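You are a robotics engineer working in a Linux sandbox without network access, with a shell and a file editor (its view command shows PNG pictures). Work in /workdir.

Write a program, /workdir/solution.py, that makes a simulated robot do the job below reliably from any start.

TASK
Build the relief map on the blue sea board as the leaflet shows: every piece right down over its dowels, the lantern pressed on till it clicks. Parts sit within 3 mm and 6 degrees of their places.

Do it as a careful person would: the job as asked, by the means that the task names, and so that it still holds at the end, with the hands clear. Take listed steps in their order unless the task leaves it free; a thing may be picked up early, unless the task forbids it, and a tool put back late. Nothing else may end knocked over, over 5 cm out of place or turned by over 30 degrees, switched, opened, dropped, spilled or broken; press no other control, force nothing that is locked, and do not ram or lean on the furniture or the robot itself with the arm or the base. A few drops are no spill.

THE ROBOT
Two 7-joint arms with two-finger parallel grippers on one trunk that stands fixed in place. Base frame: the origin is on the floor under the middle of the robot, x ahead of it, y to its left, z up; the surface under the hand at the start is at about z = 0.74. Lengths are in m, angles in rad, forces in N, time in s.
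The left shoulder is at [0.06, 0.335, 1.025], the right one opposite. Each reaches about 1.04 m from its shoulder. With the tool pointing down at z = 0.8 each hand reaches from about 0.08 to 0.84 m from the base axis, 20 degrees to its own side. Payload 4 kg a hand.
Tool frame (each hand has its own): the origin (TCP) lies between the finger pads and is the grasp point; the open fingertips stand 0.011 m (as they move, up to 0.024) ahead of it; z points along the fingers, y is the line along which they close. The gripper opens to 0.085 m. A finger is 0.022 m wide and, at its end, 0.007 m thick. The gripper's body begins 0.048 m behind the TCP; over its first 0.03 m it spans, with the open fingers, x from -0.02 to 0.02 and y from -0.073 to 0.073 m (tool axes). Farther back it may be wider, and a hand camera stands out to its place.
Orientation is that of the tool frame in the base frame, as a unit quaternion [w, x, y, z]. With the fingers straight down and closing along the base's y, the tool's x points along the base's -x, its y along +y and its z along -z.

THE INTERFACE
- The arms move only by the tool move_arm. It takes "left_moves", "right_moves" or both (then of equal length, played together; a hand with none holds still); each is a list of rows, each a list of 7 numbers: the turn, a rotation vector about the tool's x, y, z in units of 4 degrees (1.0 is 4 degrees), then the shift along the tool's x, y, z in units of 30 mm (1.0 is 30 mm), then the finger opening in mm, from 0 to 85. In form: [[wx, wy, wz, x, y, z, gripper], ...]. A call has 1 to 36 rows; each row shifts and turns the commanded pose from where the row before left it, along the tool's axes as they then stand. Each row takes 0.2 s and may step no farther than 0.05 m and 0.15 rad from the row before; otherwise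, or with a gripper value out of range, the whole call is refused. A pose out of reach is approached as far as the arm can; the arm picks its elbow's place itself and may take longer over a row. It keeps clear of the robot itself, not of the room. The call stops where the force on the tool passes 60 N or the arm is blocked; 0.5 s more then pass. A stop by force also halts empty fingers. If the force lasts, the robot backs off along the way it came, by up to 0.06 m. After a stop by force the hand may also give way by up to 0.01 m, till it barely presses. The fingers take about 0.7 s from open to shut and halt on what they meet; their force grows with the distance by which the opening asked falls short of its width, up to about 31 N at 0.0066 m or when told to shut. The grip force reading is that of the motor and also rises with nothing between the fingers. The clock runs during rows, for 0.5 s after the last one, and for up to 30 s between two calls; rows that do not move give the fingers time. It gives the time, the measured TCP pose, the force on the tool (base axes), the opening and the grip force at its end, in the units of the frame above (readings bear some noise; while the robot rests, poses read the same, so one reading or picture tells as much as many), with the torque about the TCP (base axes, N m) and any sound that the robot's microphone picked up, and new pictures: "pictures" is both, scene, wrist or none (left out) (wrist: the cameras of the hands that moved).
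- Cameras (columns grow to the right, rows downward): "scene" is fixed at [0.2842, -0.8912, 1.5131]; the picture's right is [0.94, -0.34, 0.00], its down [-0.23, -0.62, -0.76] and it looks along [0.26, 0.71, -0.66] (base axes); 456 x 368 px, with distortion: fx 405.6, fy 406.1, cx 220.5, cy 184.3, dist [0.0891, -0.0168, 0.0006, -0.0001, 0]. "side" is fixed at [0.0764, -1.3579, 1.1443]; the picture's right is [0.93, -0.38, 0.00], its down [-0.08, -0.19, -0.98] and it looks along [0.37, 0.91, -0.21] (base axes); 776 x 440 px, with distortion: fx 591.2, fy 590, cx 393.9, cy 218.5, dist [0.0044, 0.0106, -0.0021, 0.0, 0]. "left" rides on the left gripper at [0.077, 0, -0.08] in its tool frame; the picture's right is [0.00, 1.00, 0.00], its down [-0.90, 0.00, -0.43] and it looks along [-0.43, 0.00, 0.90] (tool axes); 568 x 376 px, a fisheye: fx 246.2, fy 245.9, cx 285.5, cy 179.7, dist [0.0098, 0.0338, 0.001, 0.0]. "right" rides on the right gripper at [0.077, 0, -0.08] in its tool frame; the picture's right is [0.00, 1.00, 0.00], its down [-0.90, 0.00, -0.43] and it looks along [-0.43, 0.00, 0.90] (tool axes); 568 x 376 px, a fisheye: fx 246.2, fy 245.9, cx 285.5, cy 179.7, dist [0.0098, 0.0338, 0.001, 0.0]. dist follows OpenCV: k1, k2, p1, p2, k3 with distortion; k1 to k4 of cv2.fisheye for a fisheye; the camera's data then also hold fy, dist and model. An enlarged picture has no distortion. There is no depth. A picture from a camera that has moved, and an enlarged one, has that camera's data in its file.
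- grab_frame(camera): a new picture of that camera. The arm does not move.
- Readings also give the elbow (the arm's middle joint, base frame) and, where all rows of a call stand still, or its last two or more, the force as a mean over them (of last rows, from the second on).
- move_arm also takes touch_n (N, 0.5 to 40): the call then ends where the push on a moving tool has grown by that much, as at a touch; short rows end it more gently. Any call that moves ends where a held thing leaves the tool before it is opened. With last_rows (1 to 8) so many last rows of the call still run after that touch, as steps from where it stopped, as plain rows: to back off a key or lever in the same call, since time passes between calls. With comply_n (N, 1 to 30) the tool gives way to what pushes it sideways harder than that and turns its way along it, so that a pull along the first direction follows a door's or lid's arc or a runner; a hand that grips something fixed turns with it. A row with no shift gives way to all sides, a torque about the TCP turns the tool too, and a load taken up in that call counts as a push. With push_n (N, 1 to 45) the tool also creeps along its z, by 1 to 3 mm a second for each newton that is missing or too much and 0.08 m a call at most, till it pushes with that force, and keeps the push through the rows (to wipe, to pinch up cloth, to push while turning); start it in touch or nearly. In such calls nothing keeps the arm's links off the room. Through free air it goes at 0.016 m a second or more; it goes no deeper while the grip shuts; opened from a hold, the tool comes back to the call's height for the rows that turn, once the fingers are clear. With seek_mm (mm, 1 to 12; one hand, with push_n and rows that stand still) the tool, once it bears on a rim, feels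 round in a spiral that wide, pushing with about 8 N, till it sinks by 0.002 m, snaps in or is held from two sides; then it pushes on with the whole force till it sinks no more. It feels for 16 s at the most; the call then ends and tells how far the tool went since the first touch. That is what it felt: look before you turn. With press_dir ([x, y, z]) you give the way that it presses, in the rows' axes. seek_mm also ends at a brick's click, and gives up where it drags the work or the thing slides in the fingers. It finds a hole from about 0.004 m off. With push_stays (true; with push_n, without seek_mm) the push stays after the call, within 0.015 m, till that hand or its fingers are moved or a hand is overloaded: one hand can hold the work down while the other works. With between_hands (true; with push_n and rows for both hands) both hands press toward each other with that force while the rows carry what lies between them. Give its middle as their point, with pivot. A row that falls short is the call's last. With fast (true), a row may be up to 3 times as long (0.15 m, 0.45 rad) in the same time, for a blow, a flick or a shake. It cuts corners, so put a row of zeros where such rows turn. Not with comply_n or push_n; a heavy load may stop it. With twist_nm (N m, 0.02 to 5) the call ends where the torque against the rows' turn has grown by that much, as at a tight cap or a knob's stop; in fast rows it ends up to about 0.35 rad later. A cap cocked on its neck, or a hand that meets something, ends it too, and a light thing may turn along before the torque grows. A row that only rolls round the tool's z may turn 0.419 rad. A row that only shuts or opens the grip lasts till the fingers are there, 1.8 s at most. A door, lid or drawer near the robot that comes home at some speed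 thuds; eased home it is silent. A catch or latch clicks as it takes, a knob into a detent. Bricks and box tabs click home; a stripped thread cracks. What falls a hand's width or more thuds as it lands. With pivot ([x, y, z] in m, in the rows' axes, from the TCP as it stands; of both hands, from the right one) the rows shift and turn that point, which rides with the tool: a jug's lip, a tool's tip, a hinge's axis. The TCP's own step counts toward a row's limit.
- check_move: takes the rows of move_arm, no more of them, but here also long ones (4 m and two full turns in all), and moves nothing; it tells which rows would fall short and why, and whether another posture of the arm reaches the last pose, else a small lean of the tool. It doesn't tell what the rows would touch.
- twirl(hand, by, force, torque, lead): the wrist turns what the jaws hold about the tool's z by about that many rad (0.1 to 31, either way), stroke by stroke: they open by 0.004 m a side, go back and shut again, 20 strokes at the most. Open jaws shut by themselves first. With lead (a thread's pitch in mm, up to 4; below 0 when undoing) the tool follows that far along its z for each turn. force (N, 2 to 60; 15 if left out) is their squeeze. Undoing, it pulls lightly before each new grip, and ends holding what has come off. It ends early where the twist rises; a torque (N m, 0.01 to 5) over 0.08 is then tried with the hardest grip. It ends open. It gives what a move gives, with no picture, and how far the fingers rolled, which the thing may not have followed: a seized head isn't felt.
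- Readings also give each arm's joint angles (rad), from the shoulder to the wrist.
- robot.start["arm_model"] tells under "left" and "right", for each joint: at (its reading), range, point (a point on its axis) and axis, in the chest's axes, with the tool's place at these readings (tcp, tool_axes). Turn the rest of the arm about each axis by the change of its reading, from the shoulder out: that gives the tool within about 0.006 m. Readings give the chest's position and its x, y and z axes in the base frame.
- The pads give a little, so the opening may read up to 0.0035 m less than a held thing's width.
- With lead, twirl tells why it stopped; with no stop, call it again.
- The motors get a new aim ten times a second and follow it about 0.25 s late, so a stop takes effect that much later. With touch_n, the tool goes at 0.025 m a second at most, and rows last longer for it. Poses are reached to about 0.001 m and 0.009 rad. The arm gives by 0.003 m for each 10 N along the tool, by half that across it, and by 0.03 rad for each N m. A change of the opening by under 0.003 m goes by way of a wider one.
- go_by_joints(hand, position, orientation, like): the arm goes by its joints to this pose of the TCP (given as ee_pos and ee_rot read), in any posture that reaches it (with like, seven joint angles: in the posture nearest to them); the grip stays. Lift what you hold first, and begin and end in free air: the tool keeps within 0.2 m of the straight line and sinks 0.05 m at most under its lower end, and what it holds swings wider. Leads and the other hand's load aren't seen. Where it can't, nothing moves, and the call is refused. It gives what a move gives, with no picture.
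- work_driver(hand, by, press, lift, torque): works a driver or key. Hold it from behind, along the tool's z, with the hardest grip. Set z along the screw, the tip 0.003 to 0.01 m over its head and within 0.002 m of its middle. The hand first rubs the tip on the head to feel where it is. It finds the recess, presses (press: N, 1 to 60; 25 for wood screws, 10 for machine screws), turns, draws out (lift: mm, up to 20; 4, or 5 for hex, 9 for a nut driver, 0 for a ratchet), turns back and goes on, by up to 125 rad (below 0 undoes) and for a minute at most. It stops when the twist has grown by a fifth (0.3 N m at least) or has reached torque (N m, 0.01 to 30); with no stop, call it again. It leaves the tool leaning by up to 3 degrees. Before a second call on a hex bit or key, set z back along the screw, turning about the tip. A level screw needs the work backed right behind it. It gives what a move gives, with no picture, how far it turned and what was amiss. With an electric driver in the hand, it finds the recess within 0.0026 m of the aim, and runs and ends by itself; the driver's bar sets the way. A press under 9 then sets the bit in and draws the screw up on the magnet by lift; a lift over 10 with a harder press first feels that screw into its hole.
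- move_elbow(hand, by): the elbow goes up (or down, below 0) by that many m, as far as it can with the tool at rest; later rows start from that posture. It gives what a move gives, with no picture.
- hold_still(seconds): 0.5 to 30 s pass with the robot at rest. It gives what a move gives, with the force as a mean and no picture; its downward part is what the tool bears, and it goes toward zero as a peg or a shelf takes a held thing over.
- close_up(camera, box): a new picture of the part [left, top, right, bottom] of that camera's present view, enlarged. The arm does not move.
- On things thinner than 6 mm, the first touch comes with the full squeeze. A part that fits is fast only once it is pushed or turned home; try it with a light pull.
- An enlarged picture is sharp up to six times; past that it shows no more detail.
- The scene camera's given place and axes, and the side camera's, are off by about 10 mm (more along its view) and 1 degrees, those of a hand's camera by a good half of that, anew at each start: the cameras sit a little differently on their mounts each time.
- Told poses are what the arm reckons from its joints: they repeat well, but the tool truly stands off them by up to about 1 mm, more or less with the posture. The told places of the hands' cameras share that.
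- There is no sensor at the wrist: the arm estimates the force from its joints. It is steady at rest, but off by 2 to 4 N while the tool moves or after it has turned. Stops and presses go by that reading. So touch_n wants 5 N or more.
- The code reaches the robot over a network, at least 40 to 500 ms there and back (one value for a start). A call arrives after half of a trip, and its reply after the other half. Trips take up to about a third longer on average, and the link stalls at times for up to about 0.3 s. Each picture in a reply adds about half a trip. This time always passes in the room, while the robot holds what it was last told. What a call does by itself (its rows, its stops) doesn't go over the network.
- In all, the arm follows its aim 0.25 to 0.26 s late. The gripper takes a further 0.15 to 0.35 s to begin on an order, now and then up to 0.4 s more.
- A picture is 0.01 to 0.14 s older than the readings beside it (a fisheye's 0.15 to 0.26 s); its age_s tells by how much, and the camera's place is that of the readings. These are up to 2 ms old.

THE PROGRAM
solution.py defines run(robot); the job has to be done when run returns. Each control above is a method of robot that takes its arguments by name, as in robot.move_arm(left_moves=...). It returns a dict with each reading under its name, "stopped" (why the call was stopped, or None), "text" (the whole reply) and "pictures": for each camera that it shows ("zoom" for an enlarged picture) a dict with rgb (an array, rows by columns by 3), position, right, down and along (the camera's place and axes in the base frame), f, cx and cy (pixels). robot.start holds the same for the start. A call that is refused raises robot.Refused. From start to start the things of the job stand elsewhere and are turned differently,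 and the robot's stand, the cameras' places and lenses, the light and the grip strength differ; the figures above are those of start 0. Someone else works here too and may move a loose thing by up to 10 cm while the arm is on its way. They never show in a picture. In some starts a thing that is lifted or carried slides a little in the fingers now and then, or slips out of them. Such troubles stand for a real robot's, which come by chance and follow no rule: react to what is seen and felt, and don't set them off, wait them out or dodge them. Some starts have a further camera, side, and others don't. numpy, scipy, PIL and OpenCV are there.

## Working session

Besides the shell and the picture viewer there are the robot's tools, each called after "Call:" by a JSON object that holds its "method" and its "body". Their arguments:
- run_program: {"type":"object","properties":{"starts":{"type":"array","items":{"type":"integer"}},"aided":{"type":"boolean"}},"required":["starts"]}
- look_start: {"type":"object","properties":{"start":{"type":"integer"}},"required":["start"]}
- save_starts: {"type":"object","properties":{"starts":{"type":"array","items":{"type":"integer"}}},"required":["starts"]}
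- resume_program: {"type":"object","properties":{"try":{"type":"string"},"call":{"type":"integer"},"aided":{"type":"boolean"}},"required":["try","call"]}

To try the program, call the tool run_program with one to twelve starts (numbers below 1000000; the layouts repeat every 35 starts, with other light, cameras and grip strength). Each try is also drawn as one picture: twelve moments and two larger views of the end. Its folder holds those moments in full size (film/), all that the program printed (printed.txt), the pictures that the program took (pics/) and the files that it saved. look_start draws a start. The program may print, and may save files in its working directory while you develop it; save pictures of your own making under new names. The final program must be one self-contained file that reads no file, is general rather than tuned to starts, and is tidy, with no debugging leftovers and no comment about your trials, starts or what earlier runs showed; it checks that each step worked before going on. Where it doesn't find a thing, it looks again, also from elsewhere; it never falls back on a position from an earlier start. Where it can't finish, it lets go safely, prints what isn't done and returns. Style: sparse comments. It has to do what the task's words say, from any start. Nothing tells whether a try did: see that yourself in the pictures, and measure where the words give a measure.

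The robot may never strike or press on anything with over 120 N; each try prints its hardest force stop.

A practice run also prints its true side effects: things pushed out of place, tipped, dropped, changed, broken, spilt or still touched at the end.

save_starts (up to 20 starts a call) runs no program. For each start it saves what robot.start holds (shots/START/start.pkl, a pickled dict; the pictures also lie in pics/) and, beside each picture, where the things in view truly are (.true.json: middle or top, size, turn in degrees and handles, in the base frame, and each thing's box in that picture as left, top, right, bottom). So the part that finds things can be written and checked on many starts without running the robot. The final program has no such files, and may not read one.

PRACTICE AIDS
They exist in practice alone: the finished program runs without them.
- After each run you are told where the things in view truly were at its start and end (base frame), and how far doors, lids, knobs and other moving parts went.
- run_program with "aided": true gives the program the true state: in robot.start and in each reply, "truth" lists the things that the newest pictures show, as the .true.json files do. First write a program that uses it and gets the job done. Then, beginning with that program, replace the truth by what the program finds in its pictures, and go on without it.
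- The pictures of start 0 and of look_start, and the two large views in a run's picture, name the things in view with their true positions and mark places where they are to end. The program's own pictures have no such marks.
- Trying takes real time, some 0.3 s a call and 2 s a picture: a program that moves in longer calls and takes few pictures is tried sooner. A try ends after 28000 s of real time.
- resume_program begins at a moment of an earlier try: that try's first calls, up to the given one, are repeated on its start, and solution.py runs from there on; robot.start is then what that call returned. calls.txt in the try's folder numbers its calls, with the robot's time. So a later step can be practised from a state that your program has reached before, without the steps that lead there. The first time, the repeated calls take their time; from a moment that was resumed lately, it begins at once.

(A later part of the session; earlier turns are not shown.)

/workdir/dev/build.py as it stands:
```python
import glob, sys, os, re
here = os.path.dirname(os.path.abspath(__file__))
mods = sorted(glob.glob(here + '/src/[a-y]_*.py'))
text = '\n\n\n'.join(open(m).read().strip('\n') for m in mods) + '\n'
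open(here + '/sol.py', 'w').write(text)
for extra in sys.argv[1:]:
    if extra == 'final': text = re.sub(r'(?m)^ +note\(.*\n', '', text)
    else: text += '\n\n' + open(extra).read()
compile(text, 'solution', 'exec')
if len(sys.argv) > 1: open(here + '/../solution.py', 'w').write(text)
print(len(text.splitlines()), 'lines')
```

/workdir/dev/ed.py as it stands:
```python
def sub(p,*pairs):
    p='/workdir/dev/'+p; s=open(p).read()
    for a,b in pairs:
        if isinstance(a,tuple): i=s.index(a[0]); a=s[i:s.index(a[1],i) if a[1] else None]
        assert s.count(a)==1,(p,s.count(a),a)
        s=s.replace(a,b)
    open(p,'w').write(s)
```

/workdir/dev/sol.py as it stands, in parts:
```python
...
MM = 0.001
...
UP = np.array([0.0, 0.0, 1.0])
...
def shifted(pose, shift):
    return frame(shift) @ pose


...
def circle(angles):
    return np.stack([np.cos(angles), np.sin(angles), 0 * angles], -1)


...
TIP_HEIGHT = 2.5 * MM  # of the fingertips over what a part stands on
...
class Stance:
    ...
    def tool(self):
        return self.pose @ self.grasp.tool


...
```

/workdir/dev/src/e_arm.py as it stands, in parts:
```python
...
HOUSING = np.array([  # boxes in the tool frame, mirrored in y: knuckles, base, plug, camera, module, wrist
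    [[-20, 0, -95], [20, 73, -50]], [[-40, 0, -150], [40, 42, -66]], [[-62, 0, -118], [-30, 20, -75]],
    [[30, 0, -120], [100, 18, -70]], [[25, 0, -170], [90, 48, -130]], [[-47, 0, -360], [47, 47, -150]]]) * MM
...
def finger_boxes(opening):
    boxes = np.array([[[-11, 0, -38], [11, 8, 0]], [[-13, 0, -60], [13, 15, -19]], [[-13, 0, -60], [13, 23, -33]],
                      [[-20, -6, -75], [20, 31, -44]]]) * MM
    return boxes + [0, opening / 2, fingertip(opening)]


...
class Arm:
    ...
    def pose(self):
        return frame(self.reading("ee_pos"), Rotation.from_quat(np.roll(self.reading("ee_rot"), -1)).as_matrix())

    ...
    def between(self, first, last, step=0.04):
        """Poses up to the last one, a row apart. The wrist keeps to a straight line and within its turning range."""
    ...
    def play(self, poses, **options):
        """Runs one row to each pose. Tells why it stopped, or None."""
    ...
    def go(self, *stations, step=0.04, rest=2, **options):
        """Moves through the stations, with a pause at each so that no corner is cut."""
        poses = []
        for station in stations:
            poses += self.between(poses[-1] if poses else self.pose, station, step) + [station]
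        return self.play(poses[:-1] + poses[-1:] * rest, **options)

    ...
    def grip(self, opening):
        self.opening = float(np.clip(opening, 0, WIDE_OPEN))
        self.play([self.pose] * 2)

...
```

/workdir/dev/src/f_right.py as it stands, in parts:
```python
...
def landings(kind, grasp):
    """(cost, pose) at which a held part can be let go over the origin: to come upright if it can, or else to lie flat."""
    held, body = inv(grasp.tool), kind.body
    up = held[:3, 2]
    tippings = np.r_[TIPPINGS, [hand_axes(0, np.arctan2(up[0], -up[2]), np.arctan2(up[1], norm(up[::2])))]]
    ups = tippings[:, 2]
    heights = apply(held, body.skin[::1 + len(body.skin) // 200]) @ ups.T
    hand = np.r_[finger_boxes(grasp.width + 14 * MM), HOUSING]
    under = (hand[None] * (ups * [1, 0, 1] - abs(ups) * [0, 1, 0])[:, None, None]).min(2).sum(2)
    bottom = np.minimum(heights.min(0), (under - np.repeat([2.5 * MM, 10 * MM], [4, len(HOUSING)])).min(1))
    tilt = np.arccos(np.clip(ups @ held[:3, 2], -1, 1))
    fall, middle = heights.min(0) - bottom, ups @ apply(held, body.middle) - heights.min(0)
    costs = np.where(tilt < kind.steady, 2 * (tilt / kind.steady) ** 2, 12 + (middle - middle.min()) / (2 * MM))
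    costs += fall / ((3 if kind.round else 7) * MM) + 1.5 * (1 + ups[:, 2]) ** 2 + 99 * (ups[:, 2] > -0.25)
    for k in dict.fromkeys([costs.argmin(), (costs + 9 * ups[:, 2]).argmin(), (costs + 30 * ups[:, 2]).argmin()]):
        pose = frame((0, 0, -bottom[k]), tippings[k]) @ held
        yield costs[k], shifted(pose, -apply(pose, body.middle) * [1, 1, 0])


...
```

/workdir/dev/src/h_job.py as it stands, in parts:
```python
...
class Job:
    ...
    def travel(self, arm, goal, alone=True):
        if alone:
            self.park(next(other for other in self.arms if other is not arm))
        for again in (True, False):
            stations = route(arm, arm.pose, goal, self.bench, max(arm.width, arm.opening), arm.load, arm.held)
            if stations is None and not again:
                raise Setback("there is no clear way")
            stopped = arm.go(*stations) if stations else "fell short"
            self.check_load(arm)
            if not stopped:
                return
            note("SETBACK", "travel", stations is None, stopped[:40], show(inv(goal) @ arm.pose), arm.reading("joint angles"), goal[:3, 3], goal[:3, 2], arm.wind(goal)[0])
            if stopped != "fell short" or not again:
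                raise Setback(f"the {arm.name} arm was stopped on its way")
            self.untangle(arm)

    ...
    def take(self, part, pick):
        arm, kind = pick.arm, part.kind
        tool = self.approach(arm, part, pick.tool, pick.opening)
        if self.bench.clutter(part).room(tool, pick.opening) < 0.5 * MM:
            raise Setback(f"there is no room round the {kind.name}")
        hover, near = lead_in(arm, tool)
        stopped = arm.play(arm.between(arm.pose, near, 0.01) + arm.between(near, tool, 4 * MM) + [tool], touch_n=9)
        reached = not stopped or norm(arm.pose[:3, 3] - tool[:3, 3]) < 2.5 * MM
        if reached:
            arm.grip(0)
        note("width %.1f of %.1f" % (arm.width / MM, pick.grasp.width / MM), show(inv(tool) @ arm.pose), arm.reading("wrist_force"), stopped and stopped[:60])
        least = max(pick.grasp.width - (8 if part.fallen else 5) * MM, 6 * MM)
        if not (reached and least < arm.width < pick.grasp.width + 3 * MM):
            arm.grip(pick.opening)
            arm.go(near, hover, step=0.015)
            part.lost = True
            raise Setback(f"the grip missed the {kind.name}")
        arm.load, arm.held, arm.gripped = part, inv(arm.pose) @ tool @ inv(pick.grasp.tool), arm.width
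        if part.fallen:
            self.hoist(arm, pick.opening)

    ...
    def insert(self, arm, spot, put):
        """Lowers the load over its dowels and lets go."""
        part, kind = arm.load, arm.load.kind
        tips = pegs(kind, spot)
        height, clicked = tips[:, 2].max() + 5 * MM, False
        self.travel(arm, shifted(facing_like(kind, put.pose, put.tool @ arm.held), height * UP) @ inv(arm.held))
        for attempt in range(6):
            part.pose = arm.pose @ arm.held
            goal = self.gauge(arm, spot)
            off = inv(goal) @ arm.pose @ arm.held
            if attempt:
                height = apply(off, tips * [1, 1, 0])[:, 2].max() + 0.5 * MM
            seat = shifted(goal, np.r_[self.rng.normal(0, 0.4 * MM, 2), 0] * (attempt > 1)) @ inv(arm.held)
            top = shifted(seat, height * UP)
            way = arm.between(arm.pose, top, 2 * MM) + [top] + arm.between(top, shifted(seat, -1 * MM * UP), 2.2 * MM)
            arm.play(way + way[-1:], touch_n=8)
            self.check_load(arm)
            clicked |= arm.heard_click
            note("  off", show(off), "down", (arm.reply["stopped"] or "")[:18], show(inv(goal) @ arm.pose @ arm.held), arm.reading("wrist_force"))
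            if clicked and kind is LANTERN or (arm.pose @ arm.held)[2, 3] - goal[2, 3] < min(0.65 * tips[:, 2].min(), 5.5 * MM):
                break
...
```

View /workdir/v/a.png

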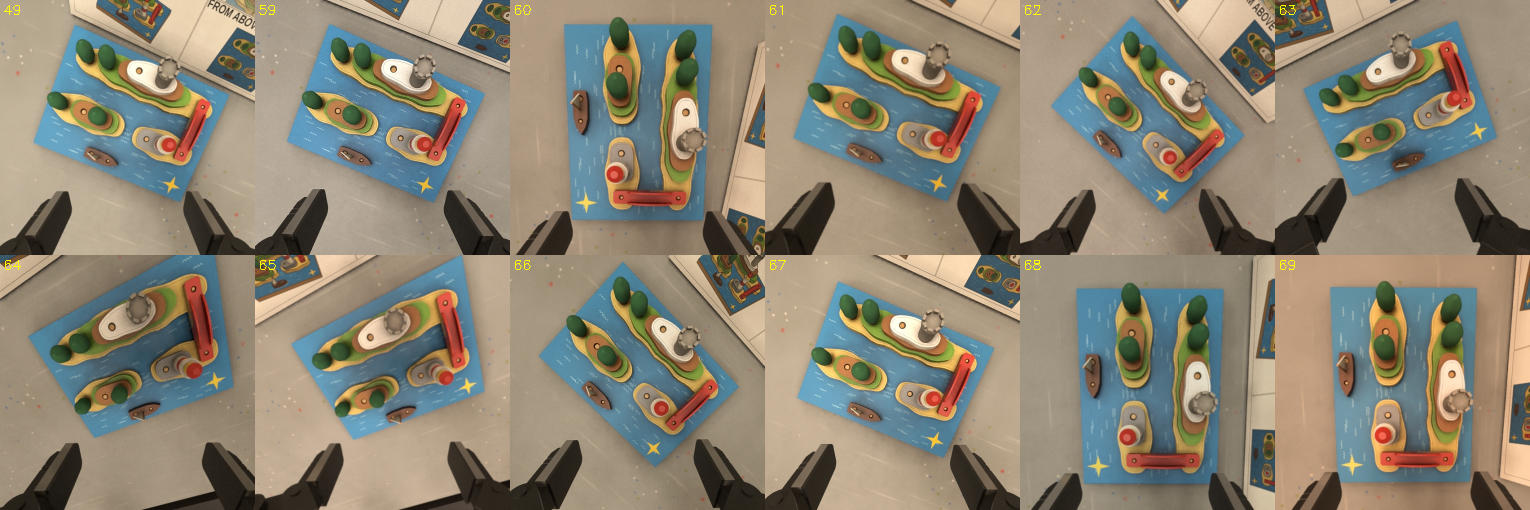

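```bash
cd /workdir/dev; export OMP_NUM_THREADS=1 OPENBLAS_NUM_THREADS=1; cp -r src /tmp/src_018; cat > /tmp/e10.py <<'E'
from ed import sub
sub('src/e_arm.py',
('''    boxes = np.array([[[-11, 0, -38], [11, 8, 0]], [[-13, 0, -60], [13, 15, -19]], [[-13, 0, -60], [13, 23, -33]],
                      [[-20, -6, -75], [20, 31, -44]]]) * MM''','''    boxes = np.array([[[-11, 0, -38], [11, 8, 0]], [[-10, 0, -38], [10, 11.5, -5]], [[-13, 0, -60], [13, 15, -19]],
                      [[-13, 0, -60], [13, 23, -33]], [[-20, -6, -75], [20, 31, -44]]]) * MM'''))
sub('src/f_right.py',
('np.repeat([2.5 * MM, 10 * MM], [4, len(HOUSING)])','np.repeat([2.5 * MM, 10 * MM], [len(hand) - len(HOUSING), len(HOUSING)])'),
('''    bottom = np.minimum(heights.min(0), (under - np.repeat([2.5 * MM, 10 * MM], [len(hand) - len(HOUSING), len(HOUSING)])).min(1))''',
'''    spare = np.repeat([TIP_HEIGHT, 10 * MM], [len(hand) - len(HOUSING), len(HOUSING)])
    bottom = np.minimum(heights.min(0), (under - spare).min(1))'''))
sub('src/h_job.py',
('''            stopped = arm.go(*stations) if stations else "fell short"
''','''            stopped = arm.go(*stations) if stations else "fell short"
            if stopped and arm.load:
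                arm.grip(0)
'''),
('''        stopped = arm.play(arm.between(arm.pose, near, 0.01) + arm.between(near, tool, 4 * MM) + [tool], touch_n=9)
        reached = not stopped or norm(arm.pose[:3, 3] - tool[:3, 3]) < 2.5 * MM
''','''        arm.play(arm.between(arm.pose, near, 0.01) + arm.between(near, tool, 4 * MM) + [tool], touch_n=9)
        reached = norm(arm.pose[:3, 3] - tool[:3, 3]) < 3.5 * MM
'''),
(', stopped and stopped[:60])',', reached)'),
('''        for attempt in range(6):
            part.pose''','''        for attempt, aside in enumerate([0 * UP] * 2 + list(1.3 * MM * circle(np.arange(5) * 0.8 * np.pi))):
            part.pose'''),
('''            seat = shifted(goal, np.r_[self.rng.normal(0, 0.4 * MM, 2), 0] * (attempt > 1)) @ inv(arm.held)''',
'''            seat = shifted(goal, aside) @ inv(arm.held)'''))
E
PYTHONPATH=. python /tmp/e10.py; python build.py; head -c 1800 mock.py; echo; echo ....; cat j1.py | head -40
```

```text
2134 lines
from sol import *
import pickle, sys
class Robot:
    class Refused(Exception): pass
    def __init__(s,i):
        s.start=pickle.load(open('../shots/%d/start.pkl'%i,'rb')); s.r=dict(s.start); s.P={h:Arm(s,h).pose for h in HANDS}; s.n=0
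    def move_arm(s,**k):
        for h in HANDS:
            for r in k.get(h+'_moves',[]):
                assert norm(r[:3])*4*DEG<=.15 and norm(r[3:6])*.03<=.05,r
                s.P[h]=s.P[h]@twist(np.r_[np.array(r[3:6])*.03,np.array(r[:3])*4*DEG]); s.n+=1
            s.r[h+'_ee_pos']=s.P[h][:3,3]; s.r[h+'_ee_rot']=np.roll(Rotation.from_matrix(s.P[h][:3,:3]).as_quat(),1)
        return dict(s.r)
if __name__=='__main__':
  for i in (0,10,22,26):
    r=Robot(i); j=Job(r); j.find_board()
    def look(a,p=None):
        t=a.pose; print(a.name[0],t[:3,3].round(2),'w%.1f l%.0f'%(a.wind(t)[0],np.arcsin(t[2,0])/DEG),r.n,end=' | '); return View(r.start['pictures'][a.name])
    Arm.look=look
    try: j.survey()
    except Exception as e: print('EXC',repr(e))
    print()

....
from lg import *
import re
class R: pass
for i in range(0,35):
    S=pickle.load(open('../shots/%d/start.pkl'%i,'rb')); R.start=S
    l,r=np.array(S['left_joint angles']),np.array(S['right_joint angles'])
    if i<14: print(i,l,r,np.round(S['left_ee_pos'],2),np.round(S['right_ee_pos'],2))
def J(c): return np.array(eval(re.search(c['arm']+r'_joint angles: (\[.*\])',c['text']).group(1)))
L=load('012_start9')
for c in L['calls']:
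    if c['arm']=='right': print(c['n'],J(c)); 
for run in ('012_start0','012_start1','012_start2','012_start18'):
    L=load(run); A={h:Arm(R,h) for h in HANDS}
    for h in HANDS:
        D=np.array([np.r_[J(c),A[h].side*J(c)[6]+A[h].wind(c['pose'])[0]] for c in L['calls'] if c['arm']==h]); print(run[4:],h[0],D.min(0),D.max(0))
```

```bash
cd /workdir/dev; ls; ls src; wc -l src/*.py; cat build.py; ls ../runs | tail -15
```

```text
ba.py
ba0.npy
ba0.py
ba_zoom.npy
base.py
board6.pkl
boards.pkl
build.py
col.py
d1.py
d2.py
drops.pkl
ed.py
eng.py
grip.py
h0.py
h1.py
j1.py
l2.py
leaf.py
leaflets.pkl
lg.py
lint.py
m2.py
m3.py
m4.py
m5.py
m6.py
m7.py
mk.py
mkdrops.py
mock.py
mont.py
outl.pkl
outl.py
outl2.py
ov.py
ov2.py
p1.py
p2.py
parts0.pkl
poses.pkl
prof.py
q1.py
q2.py
q3.py
q4.py
q5.py
q6.py
r1.py
rect.py
sol.py
src
st.py
t1.py
t2.py
t3.py
t4.py
t5.py
t6.py
t7.py
t8.py
t9.py
x1.py
x2.py
x3.py
x_log.py
a_head.py
b_solids.py
c_parts.py
d_views.py
e_arm.py
f_plan.py
f_right.py
g_find.py
g_hunt.py
h_job.py
    75 src/a_head.py
   150 src/b_solids.py
   140 src/c_parts.py
   162 src/d_views.py
   162 src/e_arm.py
   306 src/f_plan.py
   157 src/f_right.py
   237 src/g_find.py
   173 src/g_hunt.py
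   556 src/h_job.py
  2118 total
import glob, sys, os, re
here = os.path.dirname(os.path.abspath(__file__))
mods = sorted(glob.glob(here + '/src/[a-y]_*.py'))
text = '\n\n\n'.join(open(m).read().strip('\n') for m in mods) + '\n'
open(here + '/sol.py', 'w').write(text)
for extra in sys.argv[1:]:
    if extra == 'final': text = re.sub(r'(?m)^ +note\(.*\n', '', text)
    else: text += '\n\n' + open(extra).read()
compile(text, 'solution', 'exec')
if len(sys.argv) > 1: open(here + '/../solution.py', 'w').write(text)
print(len(text.splitlines()), 'lines')
017_start22
017_start23
017_start4
018_start49
018_start59
018_start60
018_start61
018_start62
018_start63
018_start64
018_start65
018_start66
018_start67
018_start68
018_start69
```

```bash
cd /workdir/dev; python build.py final; python lint.py | grep -v shadow; grep -n "note" ../solution.py; sed -n 1,530p ../solution.py
```

```text
2108 lines
once: ['run']
long: []
"""Builds the relief map of the leaflet on the sea board with the two hand cameras."""
import contextlib
import functools
import itertools
from dataclasses import dataclass

import cv2
import numpy as np
from numpy.linalg import inv, norm
from scipy.interpolate import CubicSpline
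from scipy.optimize import least_squares
from scipy.spatial import cKDTree
from scipy.spatial.transform import Rotation

MM = 0.001
DEG = np.pi / 180
UP = np.array([0.0, 0.0, 1.0])
HANDS = ("left", "right")
SIDE = {"left": 1, "right": -1}


class Setback(Exception):
    """A step did not work out and may be tried again."""


# ---------------------------------------------------------------- poses

def frame(origin=(0, 0, 0), axes=np.eye(3)):
    pose = np.eye(4)
    pose[:3, :3], pose[:3, 3] = axes, origin
    return pose


def twist(x):
    return frame(x[:3], Rotation.from_rotvec(x[3:6]).as_matrix())


def untwist(pose):
    return np.r_[pose[:3, 3], Rotation.from_matrix(pose[:3, :3]).as_rotvec()]


def level(origin, yaw=0.0):
    return twist(np.r_[origin, 0, 0, yaw])


def shifted(pose, shift):
    return frame(shift) @ pose


def apply(pose, points):
    return points @ pose[:3, :3].T + pose[:3, 3]


def yaw_of(pose):
    return np.arctan2(pose[1, 0], pose[0, 0])


def tilt_of(pose):
    return np.arccos(np.clip(pose[2, 2], -1, 1))


def wrap(angle):
    return (angle + np.pi) % (2 * np.pi) - np.pi


def unit(v):
    return v / (norm(v, axis=-1, keepdims=True) + 1e-12)


def grid(*axes):
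    return np.stack(np.meshgrid(*axes, indexing="ij"), -1).reshape(-1, len(axes))


def spread(low, high, step):
    return np.linspace(low, high, int(np.ceil((high - low) / step - 1e-9)) + 1)


# ---------------------------------------------------------------- solids
# A solid's edges(eye) gives points, tangents, outward directions and which of them show as edges.

def circle(angles):
    return np.stack([np.cos(angles), np.sin(angles), 0 * angles], -1)


def stack(groups):
    return tuple(np.concatenate(column) for column in zip(*groups))


class Lathe:
    """A turned solid. The profile lists (radius, height) in mm from the foot up; lines are rims that show as creases."""

    def __init__(self, profile, at=(0, 0), lines=(), skip=()):
        self.r, self.z = np.array(profile, float).T * MM
        self.at = np.r_[at, 0] * MM
        self.lines, self.skip = list(lines), list(skip)
        self.low = self.at + [-self.r.max(), -self.r.max(), self.z[0]]
        self.high = self.at + [self.r.max(), self.r.max(), self.z[-1]]

    def contains(self, points):
        q = points - self.at
        return np.hypot(q[..., 0], q[..., 1]) < np.interp(q[..., 2], self.z, self.r, left=0, right=0)

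    def skin(self, fineness=1):
        heights = np.unique(np.r_[self.z, spread(self.z[0], self.z[-1], 5 * MM / fineness)])
        rings = np.interp(heights, self.z, self.r)[:, None, None] * circle(np.arange(12 * fineness) * np.pi / 6 / fineness)
        return (rings + heights[:, None, None] * UP).reshape(-1, 3) + self.at

    def edges(self, eye):
        eye = eye - self.at
        away, toward = np.hypot(*eye[:2]) + 1e-9, np.arctan2(eye[1], eye[0])
        r, z = np.r_[0, self.r, 0], np.r_[self.z[0], self.z, self.z[-1]]
        dr, dz = np.diff(r), np.diff(z)
        bias = dz * r[:-1] + dr * (eye[2] - z[:-1])
        groups = []
        for k in range(len(self.r)):
            angles = spread(0, 2 * np.pi, np.clip(0.012 * norm(eye) / self.r[k], 0.1, 0.26) if self.r[k] > 5 * MM else 0.45)[:-1]
            below, above = (dz[j] * away * np.cos(angles) > bias[j] for j in (k, k + 1))
            shows = (below | above) if k in self.lines else (below != above)
            out = circle(toward + angles)
            groups.append((self.r[k] * out + self.z[k] * UP, np.cross(UP, out), out, shows & (k not in self.skip)))
        for k in np.flatnonzero(dz > 2.2 * MM):
            cosine = bias[k] / (dz[k] * away)
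            count = int(dz[k] / (2.2 * MM) + 0.01)
            along = (np.arange(count)[:, None] + 0.5) / count
            for side in (-1, 1):
                out = circle(np.full(count, toward + side * np.arccos(np.clip(cosine, -1, 1))))
                step = dr[k] * out + dz[k] * UP
                groups.append((r[k] * out + z[k] * UP + along * step, unit(step), out, np.full(count, abs(cosine) < 0.95)))
        points, *rest = stack(groups)
        return (points + self.at, *rest)


class Slab:
    """A plate with an anticlockwise outline and holes (x, diameter) on its x axis, in mm, set in place by pose."""

    def __init__(self, outline, bottom, top, holes=(), pose=np.eye(4), marks=(), foot=True):
        self.outline = np.array(outline, float) * MM
        self.bottom, self.top, self.pose, self.foot = bottom * MM, top * MM, pose, foot
        self.holes = np.array(holes, float).reshape(-1, 2) * [MM, MM / 2]
        ring = np.roll(self.outline, -self.outline[:, 0].argmin(), 0)
        turn = ring[:, 0].argmax()
        self.lower, self.upper = ring[:turn + 1].T, np.r_[ring[turn:], ring[:1]][::-1].T
        self.rim = self.sample(self.outline)
        self.prints = [self.sample(np.array(mark) * MM) for mark in marks]
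        for x, radius in self.holes:
            out = circle(np.arange(20) * np.pi / 10)
            self.prints.append(([x, 0, 0] + radius * out, np.cross(out, UP)))
        self.low, self.high = self.skin().min(0), self.skin().max(0)

    @staticmethod
    def sample(outline):
        ring = np.c_[np.r_[outline, outline[:1]], np.zeros(len(outline) + 1)]
        length = np.r_[0, np.cumsum(norm(np.diff(ring, axis=0), axis=1))]
        stations = spread(0, length[-1], np.clip(length[-1] / 150, 2.5 * MM, 6 * MM))[:-1] + 1.1 * MM
        points, ahead = (np.stack([np.interp(stations + d, length, c) for c in ring.T], 1) for d in (0, 1e-5))
        return points, unit(ahead - points)

    def span(self, x):
        return np.interp(x, *self.lower, left=0, right=0), np.interp(x, *self.upper, left=0, right=0)

    def contains(self, points):
        q = apply(inv(self.pose), points)
        low, high = self.span(q[..., 0])
        return (q[..., 1] > low) & (q[..., 1] < high) & (q[..., 2] > self.bottom) & (q[..., 2] < self.top)

    def skin(self, fineness=1):
        inner = grid(*(spread(a, b, 8 * MM) for a, b in zip(self.outline.min(0), self.outline.max(0))), [self.top])
        low, high = self.span(inner[:, 0])
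        rims = [self.rim[0] + z * UP for z in np.linspace(self.bottom, self.top, fineness + 1)]
        return apply(self.pose, np.concatenate(rims + [inner[(inner[:, 1] > low) & (inner[:, 1] < high)]]))

    def edges(self, eye):
        eye = apply(inv(self.pose), eye)
        near, far = (self.top, self.bottom) if eye[2] > self.bottom else (self.bottom, self.top)
        groups = [(p + near * UP, t, np.cross(t, UP), np.ones(len(p), bool)) for p, t in [self.rim] + self.prints]
        points, tangents = self.rim[0] + far * UP, self.rim[1]
        out = np.cross(tangents, UP)
        groups.append((points, tangents, out, ((unit(eye - points) * out).sum(1) > 0.15) & self.foot))
        points, tangents, out, shows = stack(groups)
        return apply(self.pose, points), tangents @ self.pose[:3, :3].T, out @ self.pose[:3, :3].T, shows


class Body:
    """Solids that move as one. Those listed as hiding only block the view."""

    def __init__(self, solids, hiding=()):
        self.solids, self.bulk = list(solids), list(solids) + list(hiding)
        self.skin = np.concatenate([s.skin() for s in self.bulk])
        self.low, self.high = self.skin.min(0), self.skin.max(0)
        self.middle, self.size = (self.low + self.high) / 2, self.high - self.low
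        self.radius = norm(self.skin - self.middle, axis=1).max()

    def contains(self, points):
        inside = np.zeros(points.shape[:-1], bool)
        within = ((points > self.low) & (points < self.high)).all(-1)
        q = points[within]
        hit = np.zeros(len(q), bool)
        for s in self.bulk:
            near = ((q > s.low) & (q < s.high)).all(-1)
            if near.any():
                hit[near] |= s.contains(q[near])
        inside[within] = hit
        return inside

    def edges(self, eye):
        return stack([s.edges(eye) for s in self.solids])


def rectangle(x0, y0, x1, y1):
    return [(x0, y0), (x1, y0), (x1, y1), (x0, y1)]


def mirrored(half):
    return list(half) + [(x, -y) for x, y in half[::-1] if y]


def shore(length, width, radii):
    """The outline whose radii, in percent of an ellipse's, are given at even steps round it."""
    radii = np.array(radii.split(), float) / 100
    curve = CubicSpline(np.linspace(0, 2 * np.pi, len(radii) + 1), np.r_[radii, radii[0]], bc_type="periodic")
    angles = np.linspace(0, 2 * np.pi, 240, endpoint=False)
    return curve(angles)[:, None] * circle(angles)[:, :2] * [length / 2, width / 2]


UPRIGHT = twist([0, 0, 0, np.pi / 2, 0, 0])


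# ---------------------------------------------------------------- the kit
# Board frame, in mm: x along the long side toward the star, y away from the star, z up from the blue face.

BOARD_THICKNESS = 20 * MM
BOARD_HEIGHT = 0.74 + BOARD_THICKNESS  # till it has been measured
DOWELS = [  # x, y, height, diameter
    (-100, 62, 22, 6), (-62, 62, 34, 6), (-12, 62, 47, 9), (26, 62, 58, 6), (106, 62, 22, 6),
    (-114, -24, 22, 6), (-70, -24, 35, 9), (-41, -24, 46, 6), (40, -24, 23, 9), (64, -24, 34, 6), (106, -24, 22, 6),
    (-40, -86, 11, 9), (-8, -86, 11, 6),
]
STAR = circle(np.arange(8) * np.pi / 4)[:, :2] * np.tile([[18.8], [5.1]], (4, 1)) + [120.2, -84.7]
SEA = Slab(rectangle(-149.65, -109.65, 149.65, 109.65), -20, 0, marks=[STAR], foot=False)
BOARD = Body([SEA] + [Lathe([(d / 2, 0), (d / 2, h - 1.2), (d / 2 - 1.2, h)], (x, y), skip=[0]) for x, y, h, d in DOWELS])
SHEET = Slab(rectangle(-210, 0, 210, 300), -9, 0, pose=twist([0, 0, 2 * MM, 60 * DEG, 0, 0]), foot=False,
             marks=[rectangle(51, 12, 145, 84), rectangle(-202, 8, 202, 97)])
LEAFLET = Body([SHEET], [Slab(rectangle(-210, 0, 210, 200), 0, 3), Slab(rectangle(-150, 130, 150, 200), 0, 200)])


@dataclass(eq=False)
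class Kind:
    """A sort of part. It is held at grip (x, z), depth behind the fingertips, with the pads turned by skew."""
    name: str
    body: Body
    tints: tuple  # by which it stands out from the table
    grip: tuple = (0, 0)
    depth: float = 6
    skew: float = 0
    symmetry: int = 1  # equal poses in a full turn; 0 for a turned part
    warmth: float = 0  # of a grey part: the log of its red/blue against the table's

    @property
    def round(self):
        return self.symmetry == 0

    @property
    def flat(self):
        return len(self.body.bulk) == 1 and not self.round

    @property
    def looks(self):
        """The tints that it may show in light and shade."""
        return self.tints + GREYS * (self.tints[0] in GREYS)

    @property
    def axis(self):
        return UP if self.round else circle(np.array(self.skew))

    @property
    def steady(self):
        """The tilt from which it surely falls back upright."""
        return (12 if self.round else 66 if self.flat else 36) * DEG


def layer(name, tint, size, holes, radii, grip=0, skew=0, warmth=0):
    return Kind(name, Body([Slab(shore(*size, radii), 0, 12, holes)]), (tint,), (grip, 0), skew=skew * DEG, warmth=warmth)


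TINTS = {  # log of red/green, blue/green and green, each against the table's
    "table": (0, 0, 0), "shade": (0.03, -0.04, -0.45), "white": (-0.04, 0.03, 0.38), "sand": (0.02, -0.39, 0.3),
    "green": (-0.28, -0.8, 0.1), "fir": (-0.48, -0.34, -0.55), "brown": (0.34, -0.43, -0.29),
    "walnut": (0.38, -0.17, -0.9), "red": (0.85, -0.06, -0.87), "amber": (0.18, -1.4, 0.15), "blue": (-0.51, 0.32, -0.05),
}
GREYS = ("table", "shade", "white")

LONG_BEACH = layer(
    "long beach", "sand", (252, 57), [(-103, 7), (-65, 7), (-15, 10), (23, 7), (103, 7)],
    "98.9 99.2 100.5 102.2 103.9 105.8 106.9 104.1 96.8 96.9 99.8 102.2 95.2 89.4 88.6 95.8 100.2 96.9 93.6 96.3 "
    "106.5 107.9 106.2 104.6 103.7 103.0 102.0 101.1 100.7 101.1 102.1 103.3 104.8 106.6 108.1 104.5 98.7 100.3 "
    "103.6 96.0 89.7 93.1 98.1 91.5 89.7 98.4 102.6 98.6 97.8 105.0 106.9 105.0 103.2 101.8 100.5 99.4", 3, -1.8)
MIDDLE_BEACH = layer(
    "middle beach", "sand", (132, 55), [(-44, 7), (0, 10), (29, 7)],
    "99.7 100.6 102.6 105.0 107.3 108.7 106.5 97.5 90.7 90.6 94.9 101.3 103.4 101.3 99.7 100.4 103.0 103.9 102.5 100.6 "
    "99.7 100.6 102.0 102.9 103.0 104.1 106.3 105.8 95.6 88.6 90.6 99.1 103.3 100.5 98.4 100.5 104.9 105.0 102.8 100.6",
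    0, -6.2)
SHORT_BEACH = layer(
    "short beach", "sand", (112, 54), [(-32, 10), (-8, 7), (34, 7)],
    "99.9 101.7 104.4 103.6 97.1 94.7 97.4 99.6 97.4 94.7 97.1 103.6 104.4 101.6 "
    "99.9 101.7 105.1 106.6 98.8 93.0 97.0 99.0 94.3 92.0 101.3 107.5 105.1 101.7", 0, 1.2)
LONG_GRASS = layer(
    "long grass", "green", (164, 49), [(-63, 7), (-13, 10), (25, 7)],
    "100.8 101.8 103.9 105.9 105.6 102.9 95.2 93.6 96.5 99.3 95.8 90.2 88.8 96.5 106.5 107.5 106.0 104.6 103.3 101.8 "
    "101.0 101.9 103.3 103.7 104.2 105.9 106.8 96.5 89.4 93.8 97.7 94.0 89.4 94.8 105.3 104.8 102.8 101.6 102.2 101.5",
    0, 4)
SHORT_GRASS = layer(
    "short grass", "green", (83, 44), [(-14.5, 10), (14.5, 7)],
    "99.6 101.1 104.2 107.2 109.2 107.8 99.6 92.1 90.8 96.2 105.1 108.0 105.8 101.5 "
    "99.5 101.1 103.8 103.3 103.9 106.1 104.8 97.0 92.5 95.6 105.6 108.8 105.6 101.6", 0, 5.8)
ROCK = layer(
    "rock", "shade", (59, 35), [(-13, 10), (11, 7)],
    "100.9 102.9 107.6 112.5 113.9 108.2 100.7 97.4 100.1 106.8 111.0 109.0 104.1 99.5 "
    "97.6 99.5 104.5 110.3 113.4 109.0 100.8 97.7 102.2 111.8 116.3 113.3 107.8 103.2", -1, warmth=-0.045)
LONG_HILL = layer(
    "long hill", "brown", (108, 41), [(-22, 10), (16, 7)],
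    "100.0 101.9 105.6 108.7 105.4 93.9 89.5 93.4 101.7 104.3 102.8 102.3 102.5 101.0 "
    "99.7 101.5 105.0 105.6 98.3 95.7 100.0 99.9 94.0 92.7 102.9 108.7 105.4 101.8", 0, -6)
SHORT_HILL = layer(
    "short hill", "brown", (64, 34), [(-15, 10), (14, 7)],
    "99.7 101.5 105.1 107.0 103.2 96.5 92.8 93.9 100.1 107.8 110.5 108.7 104.8 101.0 "
    "99.1 101.0 105.8 109.2 108.1 99.5 92.5 92.5 99.3 108.3 111.2 109.2 105.5 101.5", 0, -4)
SNOW = layer(
    "snow", "white", (78, 34), [(-21, 10), (17, 7)],
    "99.7 101.4 103.5 102.5 99.3 98.0 99.5 101.9 103.3 102.6 102.2 102.9 103.1 101.2 "
    "99.7 101.5 105.3 108.3 105.7 95.5 90.1 92.8 101.4 106.8 106.1 104.7 103.3 101.2", 0, -6)

HULL = Slab(mirrored([(-28, -8.9), (-12, -10.9), (12, -10.4), (24.8, -7), (35.8, 0)]), 0, 12, [(-16, 10), (16, 7)])
SAIL = Slab([(-22.5, 16), (-1, 16), (-1, 46)], -0.8, 0.8, pose=UPRIGHT, foot=False)
BOAT = Kind("boat", Body([HULL, Lathe([(1.4, 12), (1.4, 46)], skip=[0])], [SAIL]), ("walnut",))
DECK = Slab(mirrored([(-54.8, -7.8), (-52.8, -9.8), (52.8, -9.8), (54.8, -7.8)]), 0, 10.5, [(-43, 7), (43, 7)])
ARCH = [(-34.5, 10), (34.5, 10), (34.5, 14), (18, 21), (0, 23), (-18, 21), (-34.5, 14)]
BRIDGE = Kind("bridge", Body([DECK], [Slab(ARCH, z, z + 3.5, pose=UPRIGHT) for z in (-10, 6.5)]), ("red",), symmetry=2)


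def spindle(profile, lines, bore=7, hiding=()):
    return Body([Lathe(profile, lines=[0, *lines]), Lathe([(bore / 2, 0), (bore / 2, 0.5)], lines=[0], skip=[1])], hiding)


TREE = Kind("tree", spindle([(8, 0), (8, 13), (12.5, 13), (12.5, 28.4), (9.1, 36.3), (2.4, 44.3)], [2]),
            ("fir",), (0, 21), 11, symmetry=0)
LIGHTHOUSE = Kind("lighthouse", spindle([(11.6, 0), (11.3, 20.6), (11.15, 33), (10.95, 47), (13, 47), (13, 50),
                                         (3, 50), (3, 55.5), (2, 56.5)], [1, 2, 5]),
                  ("white", "red"), (0, 48), 16, symmetry=0)
TOWER = Kind("tower", spindle([(11.5, 0), (11.5, 31), (13.5, 33.5), (13.5, 37)], [], hiding=[Lathe([(13.2, 37), (13.2, 42)])]),
             ("shade",), (0, 35), 16, symmetry=0, warmth=0.075)
LANTERN = Kind("lantern", spindle([(9, 0), (9, 13), (9.5, 13), (9.5, 15), (4, 21)], [2, 3, 4], bore=6),
               ("red", "amber"), (0, 10), 7, symmetry=0)


def place(kind, x, y, z, turn=0):
    return kind, level(np.array([x, y, z]) * MM, turn * DEG)


LEAFLET_ORDER = [
    place(SHORT_BEACH, 72, -24, 0), place(MIDDLE_BEACH, -70, -24, 0), place(LONG_BEACH, 3, 62, 0),
    place(ROCK, 53, -24, 12), place(SHORT_GRASS, -55.5, -24, 12), place(LONG_GRASS, 1, 62, 12),
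    place(SHORT_HILL, -55, -24, 24), place(LONG_HILL, 10, 62, 24),
    place(BOAT, -24, -86, 0), place(SNOW, 9, 62, 36),
    place(BRIDGE, 106, 19, 12, 90), place(LIGHTHOUSE, 64, -24, 24), place(TOWER, 26, 62, 48),
    place(TREE, -100, 62, 12), place(TREE, -62, 62, 24), place(TREE, -114, -24, 12), place(TREE, -41, -24, 36),
    place(LANTERN, 64, -24, 74),
]


# ---------------------------------------------------------------- pictures

SIGHT_STEPS = np.r_[1.0:12:1.5, 12:60:3, 60:330:6] * MM


def camera_pose(picture):
    axes = np.stack([picture[key] for key in ("right", "down", "along")], 1)
    return frame(picture["position"], Rotation.from_matrix(axes).as_matrix())


def to_pixels(lens, points):
    x, y, z = np.moveaxis(points, -1, 0)
    if lens.get("model") == "fisheye":
        aside = np.hypot(x, y) + 1e-12
        angle = np.arctan2(aside, z)
        scale = angle * np.polyval(np.r_[lens["dist"][::-1], 1], angle ** 2) / aside
    else:
        scale = 1 / np.maximum(z, 1e-4)
    return np.stack([lens["cx"] + lens["f"] * x * scale, lens["cy"] + lens.get("fy", lens["f"]) * y * scale], -1)


def hidden(points, eye, blockers):
    """Which points the (body, pose) pairs hide from the eye."""
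    toward, result = unit(eye - points), np.zeros(len(points), bool)
    for body, pose in blockers:
        offset = apply(pose, body.middle) - points
        along = np.clip((offset * toward).sum(1), 0, norm(eye - points, axis=1))
        near = np.flatnonzero((norm(offset - along[:, None] * toward, axis=1) < body.radius) & ~result)
        if len(near):
            start, way = apply(inv(pose), points[near]), toward[near] @ pose[:3, :3]
            result[near] = body.contains(start[:, None] + SIGHT_STEPS[:, None] * way[:, None]).any(1)
    return result


class View:
    """A picture with its camera's pose, as corrected by mount. A hand's picture also has the tool's pose and boxes."""

    def __init__(self, picture, told, mount=np.eye(4), tool=np.eye(4), boxes=np.zeros((0, 2, 3))):
        self.lens, self.tool, self.boxes = picture, tool, boxes
        self.image = np.asarray(picture["rgb"], np.float32)
        self.size = np.array(self.image.shape[1::-1])
        self.told, self.pose = told, told @ mount
        steps = self.image[::4, 3:] - self.image[::4, :-3]
        self.grain = 1.0 + 1.5 * np.median(norm(steps, axis=2))

    @property
    def eye(self):
        return self.pose[:3, 3]

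    def relief(self):
        """For eight directions, how clearly an edge runs across each at or beside a pixel."""
        smooth = cv2.GaussianBlur(self.image, (0, 0), 0.7)
        dx, dy = (cv2.Sobel(smooth, -1, *order, scale=0.4) for order in ((1, 0), (0, 1)))
        xx, xy, yy = (dx * dx).sum(2), (dx * dy).sum(2), (dy * dy).sum(2)
        ways = circle(np.arange(8) * np.pi / 8).astype(np.float32)
        slopes = np.sqrt(np.abs([c * c * xx + 2 * c * s * xy + s * s * yy for c, s, _ in ways]))
        clear = np.maximum(slopes - np.roll(slopes, 4, 0) - np.float32(0.5 * self.grain), 0)
        blur = 1 + (self.lens["f"] > 300) + (self.lens["f"] > 600)
        return np.stack([cv2.GaussianBlur(cv2.dilate(c / (c + 2 * self.grain), np.ones((2 * blur + 1,) * 2)), (0, 0), blur)
                         for c in clear])

    def project(self, points):
        return to_pixels(self.lens, apply(inv(self.pose), points))

    def inside(self, pixels, border=3):
        return ((pixels > border) & (pixels < self.size - 1 - border)).all(-1)

    def sample(self, pixels, image=None):
        pixels = pixels.astype(np.float32)
        return cv2.remap(self.image if image is None else image, pixels[..., 0], pixels[..., 1], cv2.INTER_LINEAR,
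                         borderMode=cv2.BORDER_REPLICATE)

    def cover(self, points, margin=0.0, ring=False):
        """The pixels within a ring of points or their convex outline, grown or shrunk by a margin in metres."""
        mask, local = np.zeros(self.size[::-1], np.uint8), apply(inv(self.pose), points)
        local = local[local[:, 2] > 0.02]
        if len(local) > 2:
            pixels = to_pixels(self.lens, local).astype(np.int32)
            outline = pixels if ring else cv2.convexHull(pixels)
            cv2.fillPoly(mask, [outline], 1)
            width = 2 * abs(margin) * self.lens["f"] / np.median(local[:, 2])
            cv2.polylines(mask, [outline], True, int(margin >= 0), int(np.clip(width, 1, 99)))
        return mask > 0

    def pixel_size(self, point):
        return norm(point - self.eye) / self.lens["f"]

    def covered(self, points, blockers):
        """Which points lie behind the hand or the blockers."""
        start, eye = apply(inv(self.tool), points)[:, None, None], apply(inv(self.tool), self.eye)
        crossings = np.sort((self.boxes - start) / (eye - start + 1e-12), axis=2)
        result = (np.maximum(crossings[:, :, 0].max(2), 0) < np.minimum(crossings[:, :, 1].min(2), 1)).any(1)
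        result[~result] = hidden(points[~result], self.eye, blockers)
        return result

    def trace(self, body, pose, blockers=()):
        """The body's edge points that can be seen, with the edges' normals in the picture."""
        points, tangents, out, shows = body.edges(apply(inv(pose), self.eye))
        beside = apply(pose, (points + 0.4 * MM * out)[shows])
        points, tangents = apply(pose, points[shows]), tangents[shows] @ pose[:3, :3].T
        pixels = self.project(points)
        keep = self.inside(pixels)
        keep[keep] = ~self.covered(beside[keep], [(body, pose), *blockers])
        along = unit(self.project(points[keep] + 1e-4 * tangents[keep]) - pixels[keep])
        return points[keep], along[:, ::-1] * [-1, 1]

    def edges_near(self, pixels, normals, reach):
        """The offset and the strength of the likeliest edge along each normal."""
        steps = np.arange(-round(2 * reach) - 3, round(2 * reach) + 4) / 2
        line = pixels[:, None] + steps[:, None] * normals[:, None]
        colour = sum(self.sample(line + side * (normals[:, ::-1] * [1, -1])[:, None]) for side in (-0.8, 0, 0.8)) / 3
        slope = norm(colour[:, :-4] + colour[:, 1:-3] - colour[:, 3:-1] - colour[:, 4:], axis=2) / 2
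        before, here, after = slope[:, :-2], slope[:, 1:-1], slope[:, 2:]
        rank = ((here >= before) & (here > after)) * np.sqrt(here) * np.exp(-0.5 * (steps[3:-3] / reach) ** 2)
        best = np.arange(len(pixels)), rank.argmax(1)
        bend = np.minimum(before[best] - 2 * here[best] + after[best], -1e-6)
        offset = steps[3:-3][best[1]] + np.clip(0.25 * (before[best] - after[best]) / bend, -0.5, 0.5)
        return offset, np.where(rank[best] > 0, here[best], 0)


@dataclass
class Match:
    pose: np.ndarray
    share: float  # of the edge points in view, the part that lies on an edge of the picture
    count: int
    miss: float = np.inf  # how far they lie off on average

    def shows(self, kind, known=False):
        return self.share > (0.63 if known else 0.86 if kind.flat else 0.72) and self.count >= 20


def fit(views, body, pose, play, reaches, blockers=(), pivot=None):
    """Moves a body onto the edges in the views. play is how far it is likely to be off, as a twist about pivot."""
    pivot = level(pose[:3, 3], yaw_of(pose)) if pivot is None else pivot
    carried, x, prior = inv(pivot) @ pose, np.zeros(6), np.asarray(play, float) ** -2
    for reach in reaches:
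        now, found = pivot @ twist(x), []
        for view in views:
            points, normals = view.trace(body, now @ carried, blockers)
            if len(points):
                pixels, size = view.project(points), view.pixel_size(points.mean(0))
                span = np.clip(reach / size, 1.5, 40)
                offset, strength = view.edges_near(pixels, normals, span)
                found.append((view, apply(inv(now), points), normals, (pixels * normals).sum(1) + offset,
                              np.clip(strength / view.grain - 1, 0, 4) / 4, max(span / 5, 0.4), size))
        if not found:
            return Match(pose, 0.0, 0)
        for _ in range(4):
            now, normal, slope, hits, misses = pivot @ twist(x), np.diag(prior), prior * x, [], []
            for view, local, normals, target, weight, scale, size in found:
                probes = apply(now, local)[:, None] + np.r_[np.zeros((1, 3)), 1e-5 * pivot[:3, :3].T]
                across = (view.project(probes) * normals[:, None]).sum(2)
                miss, rate = across[:, 0] - target, (across[:, 1:] - across[:, :1]) / 1e-5
                jacobian = np.c_[rate, np.cross(local @ twist(x)[:3, :3].T, rate)]
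                trust = weight / (scale ** 2 + miss ** 2)
                normal = normal + jacobian.T @ (jacobian * trust[:, None])
                slope = slope + jacobian.T @ (trust * miss)
                hits += list((abs(miss) < max(0.4 * MM / size, 0.8)) & (weight > 0))
                misses += list(np.where(weight > 0, np.minimum(abs(miss) * size, 0.6 * MM), 0.3 * MM))
            x = x - np.linalg.solve(normal, slope)
```

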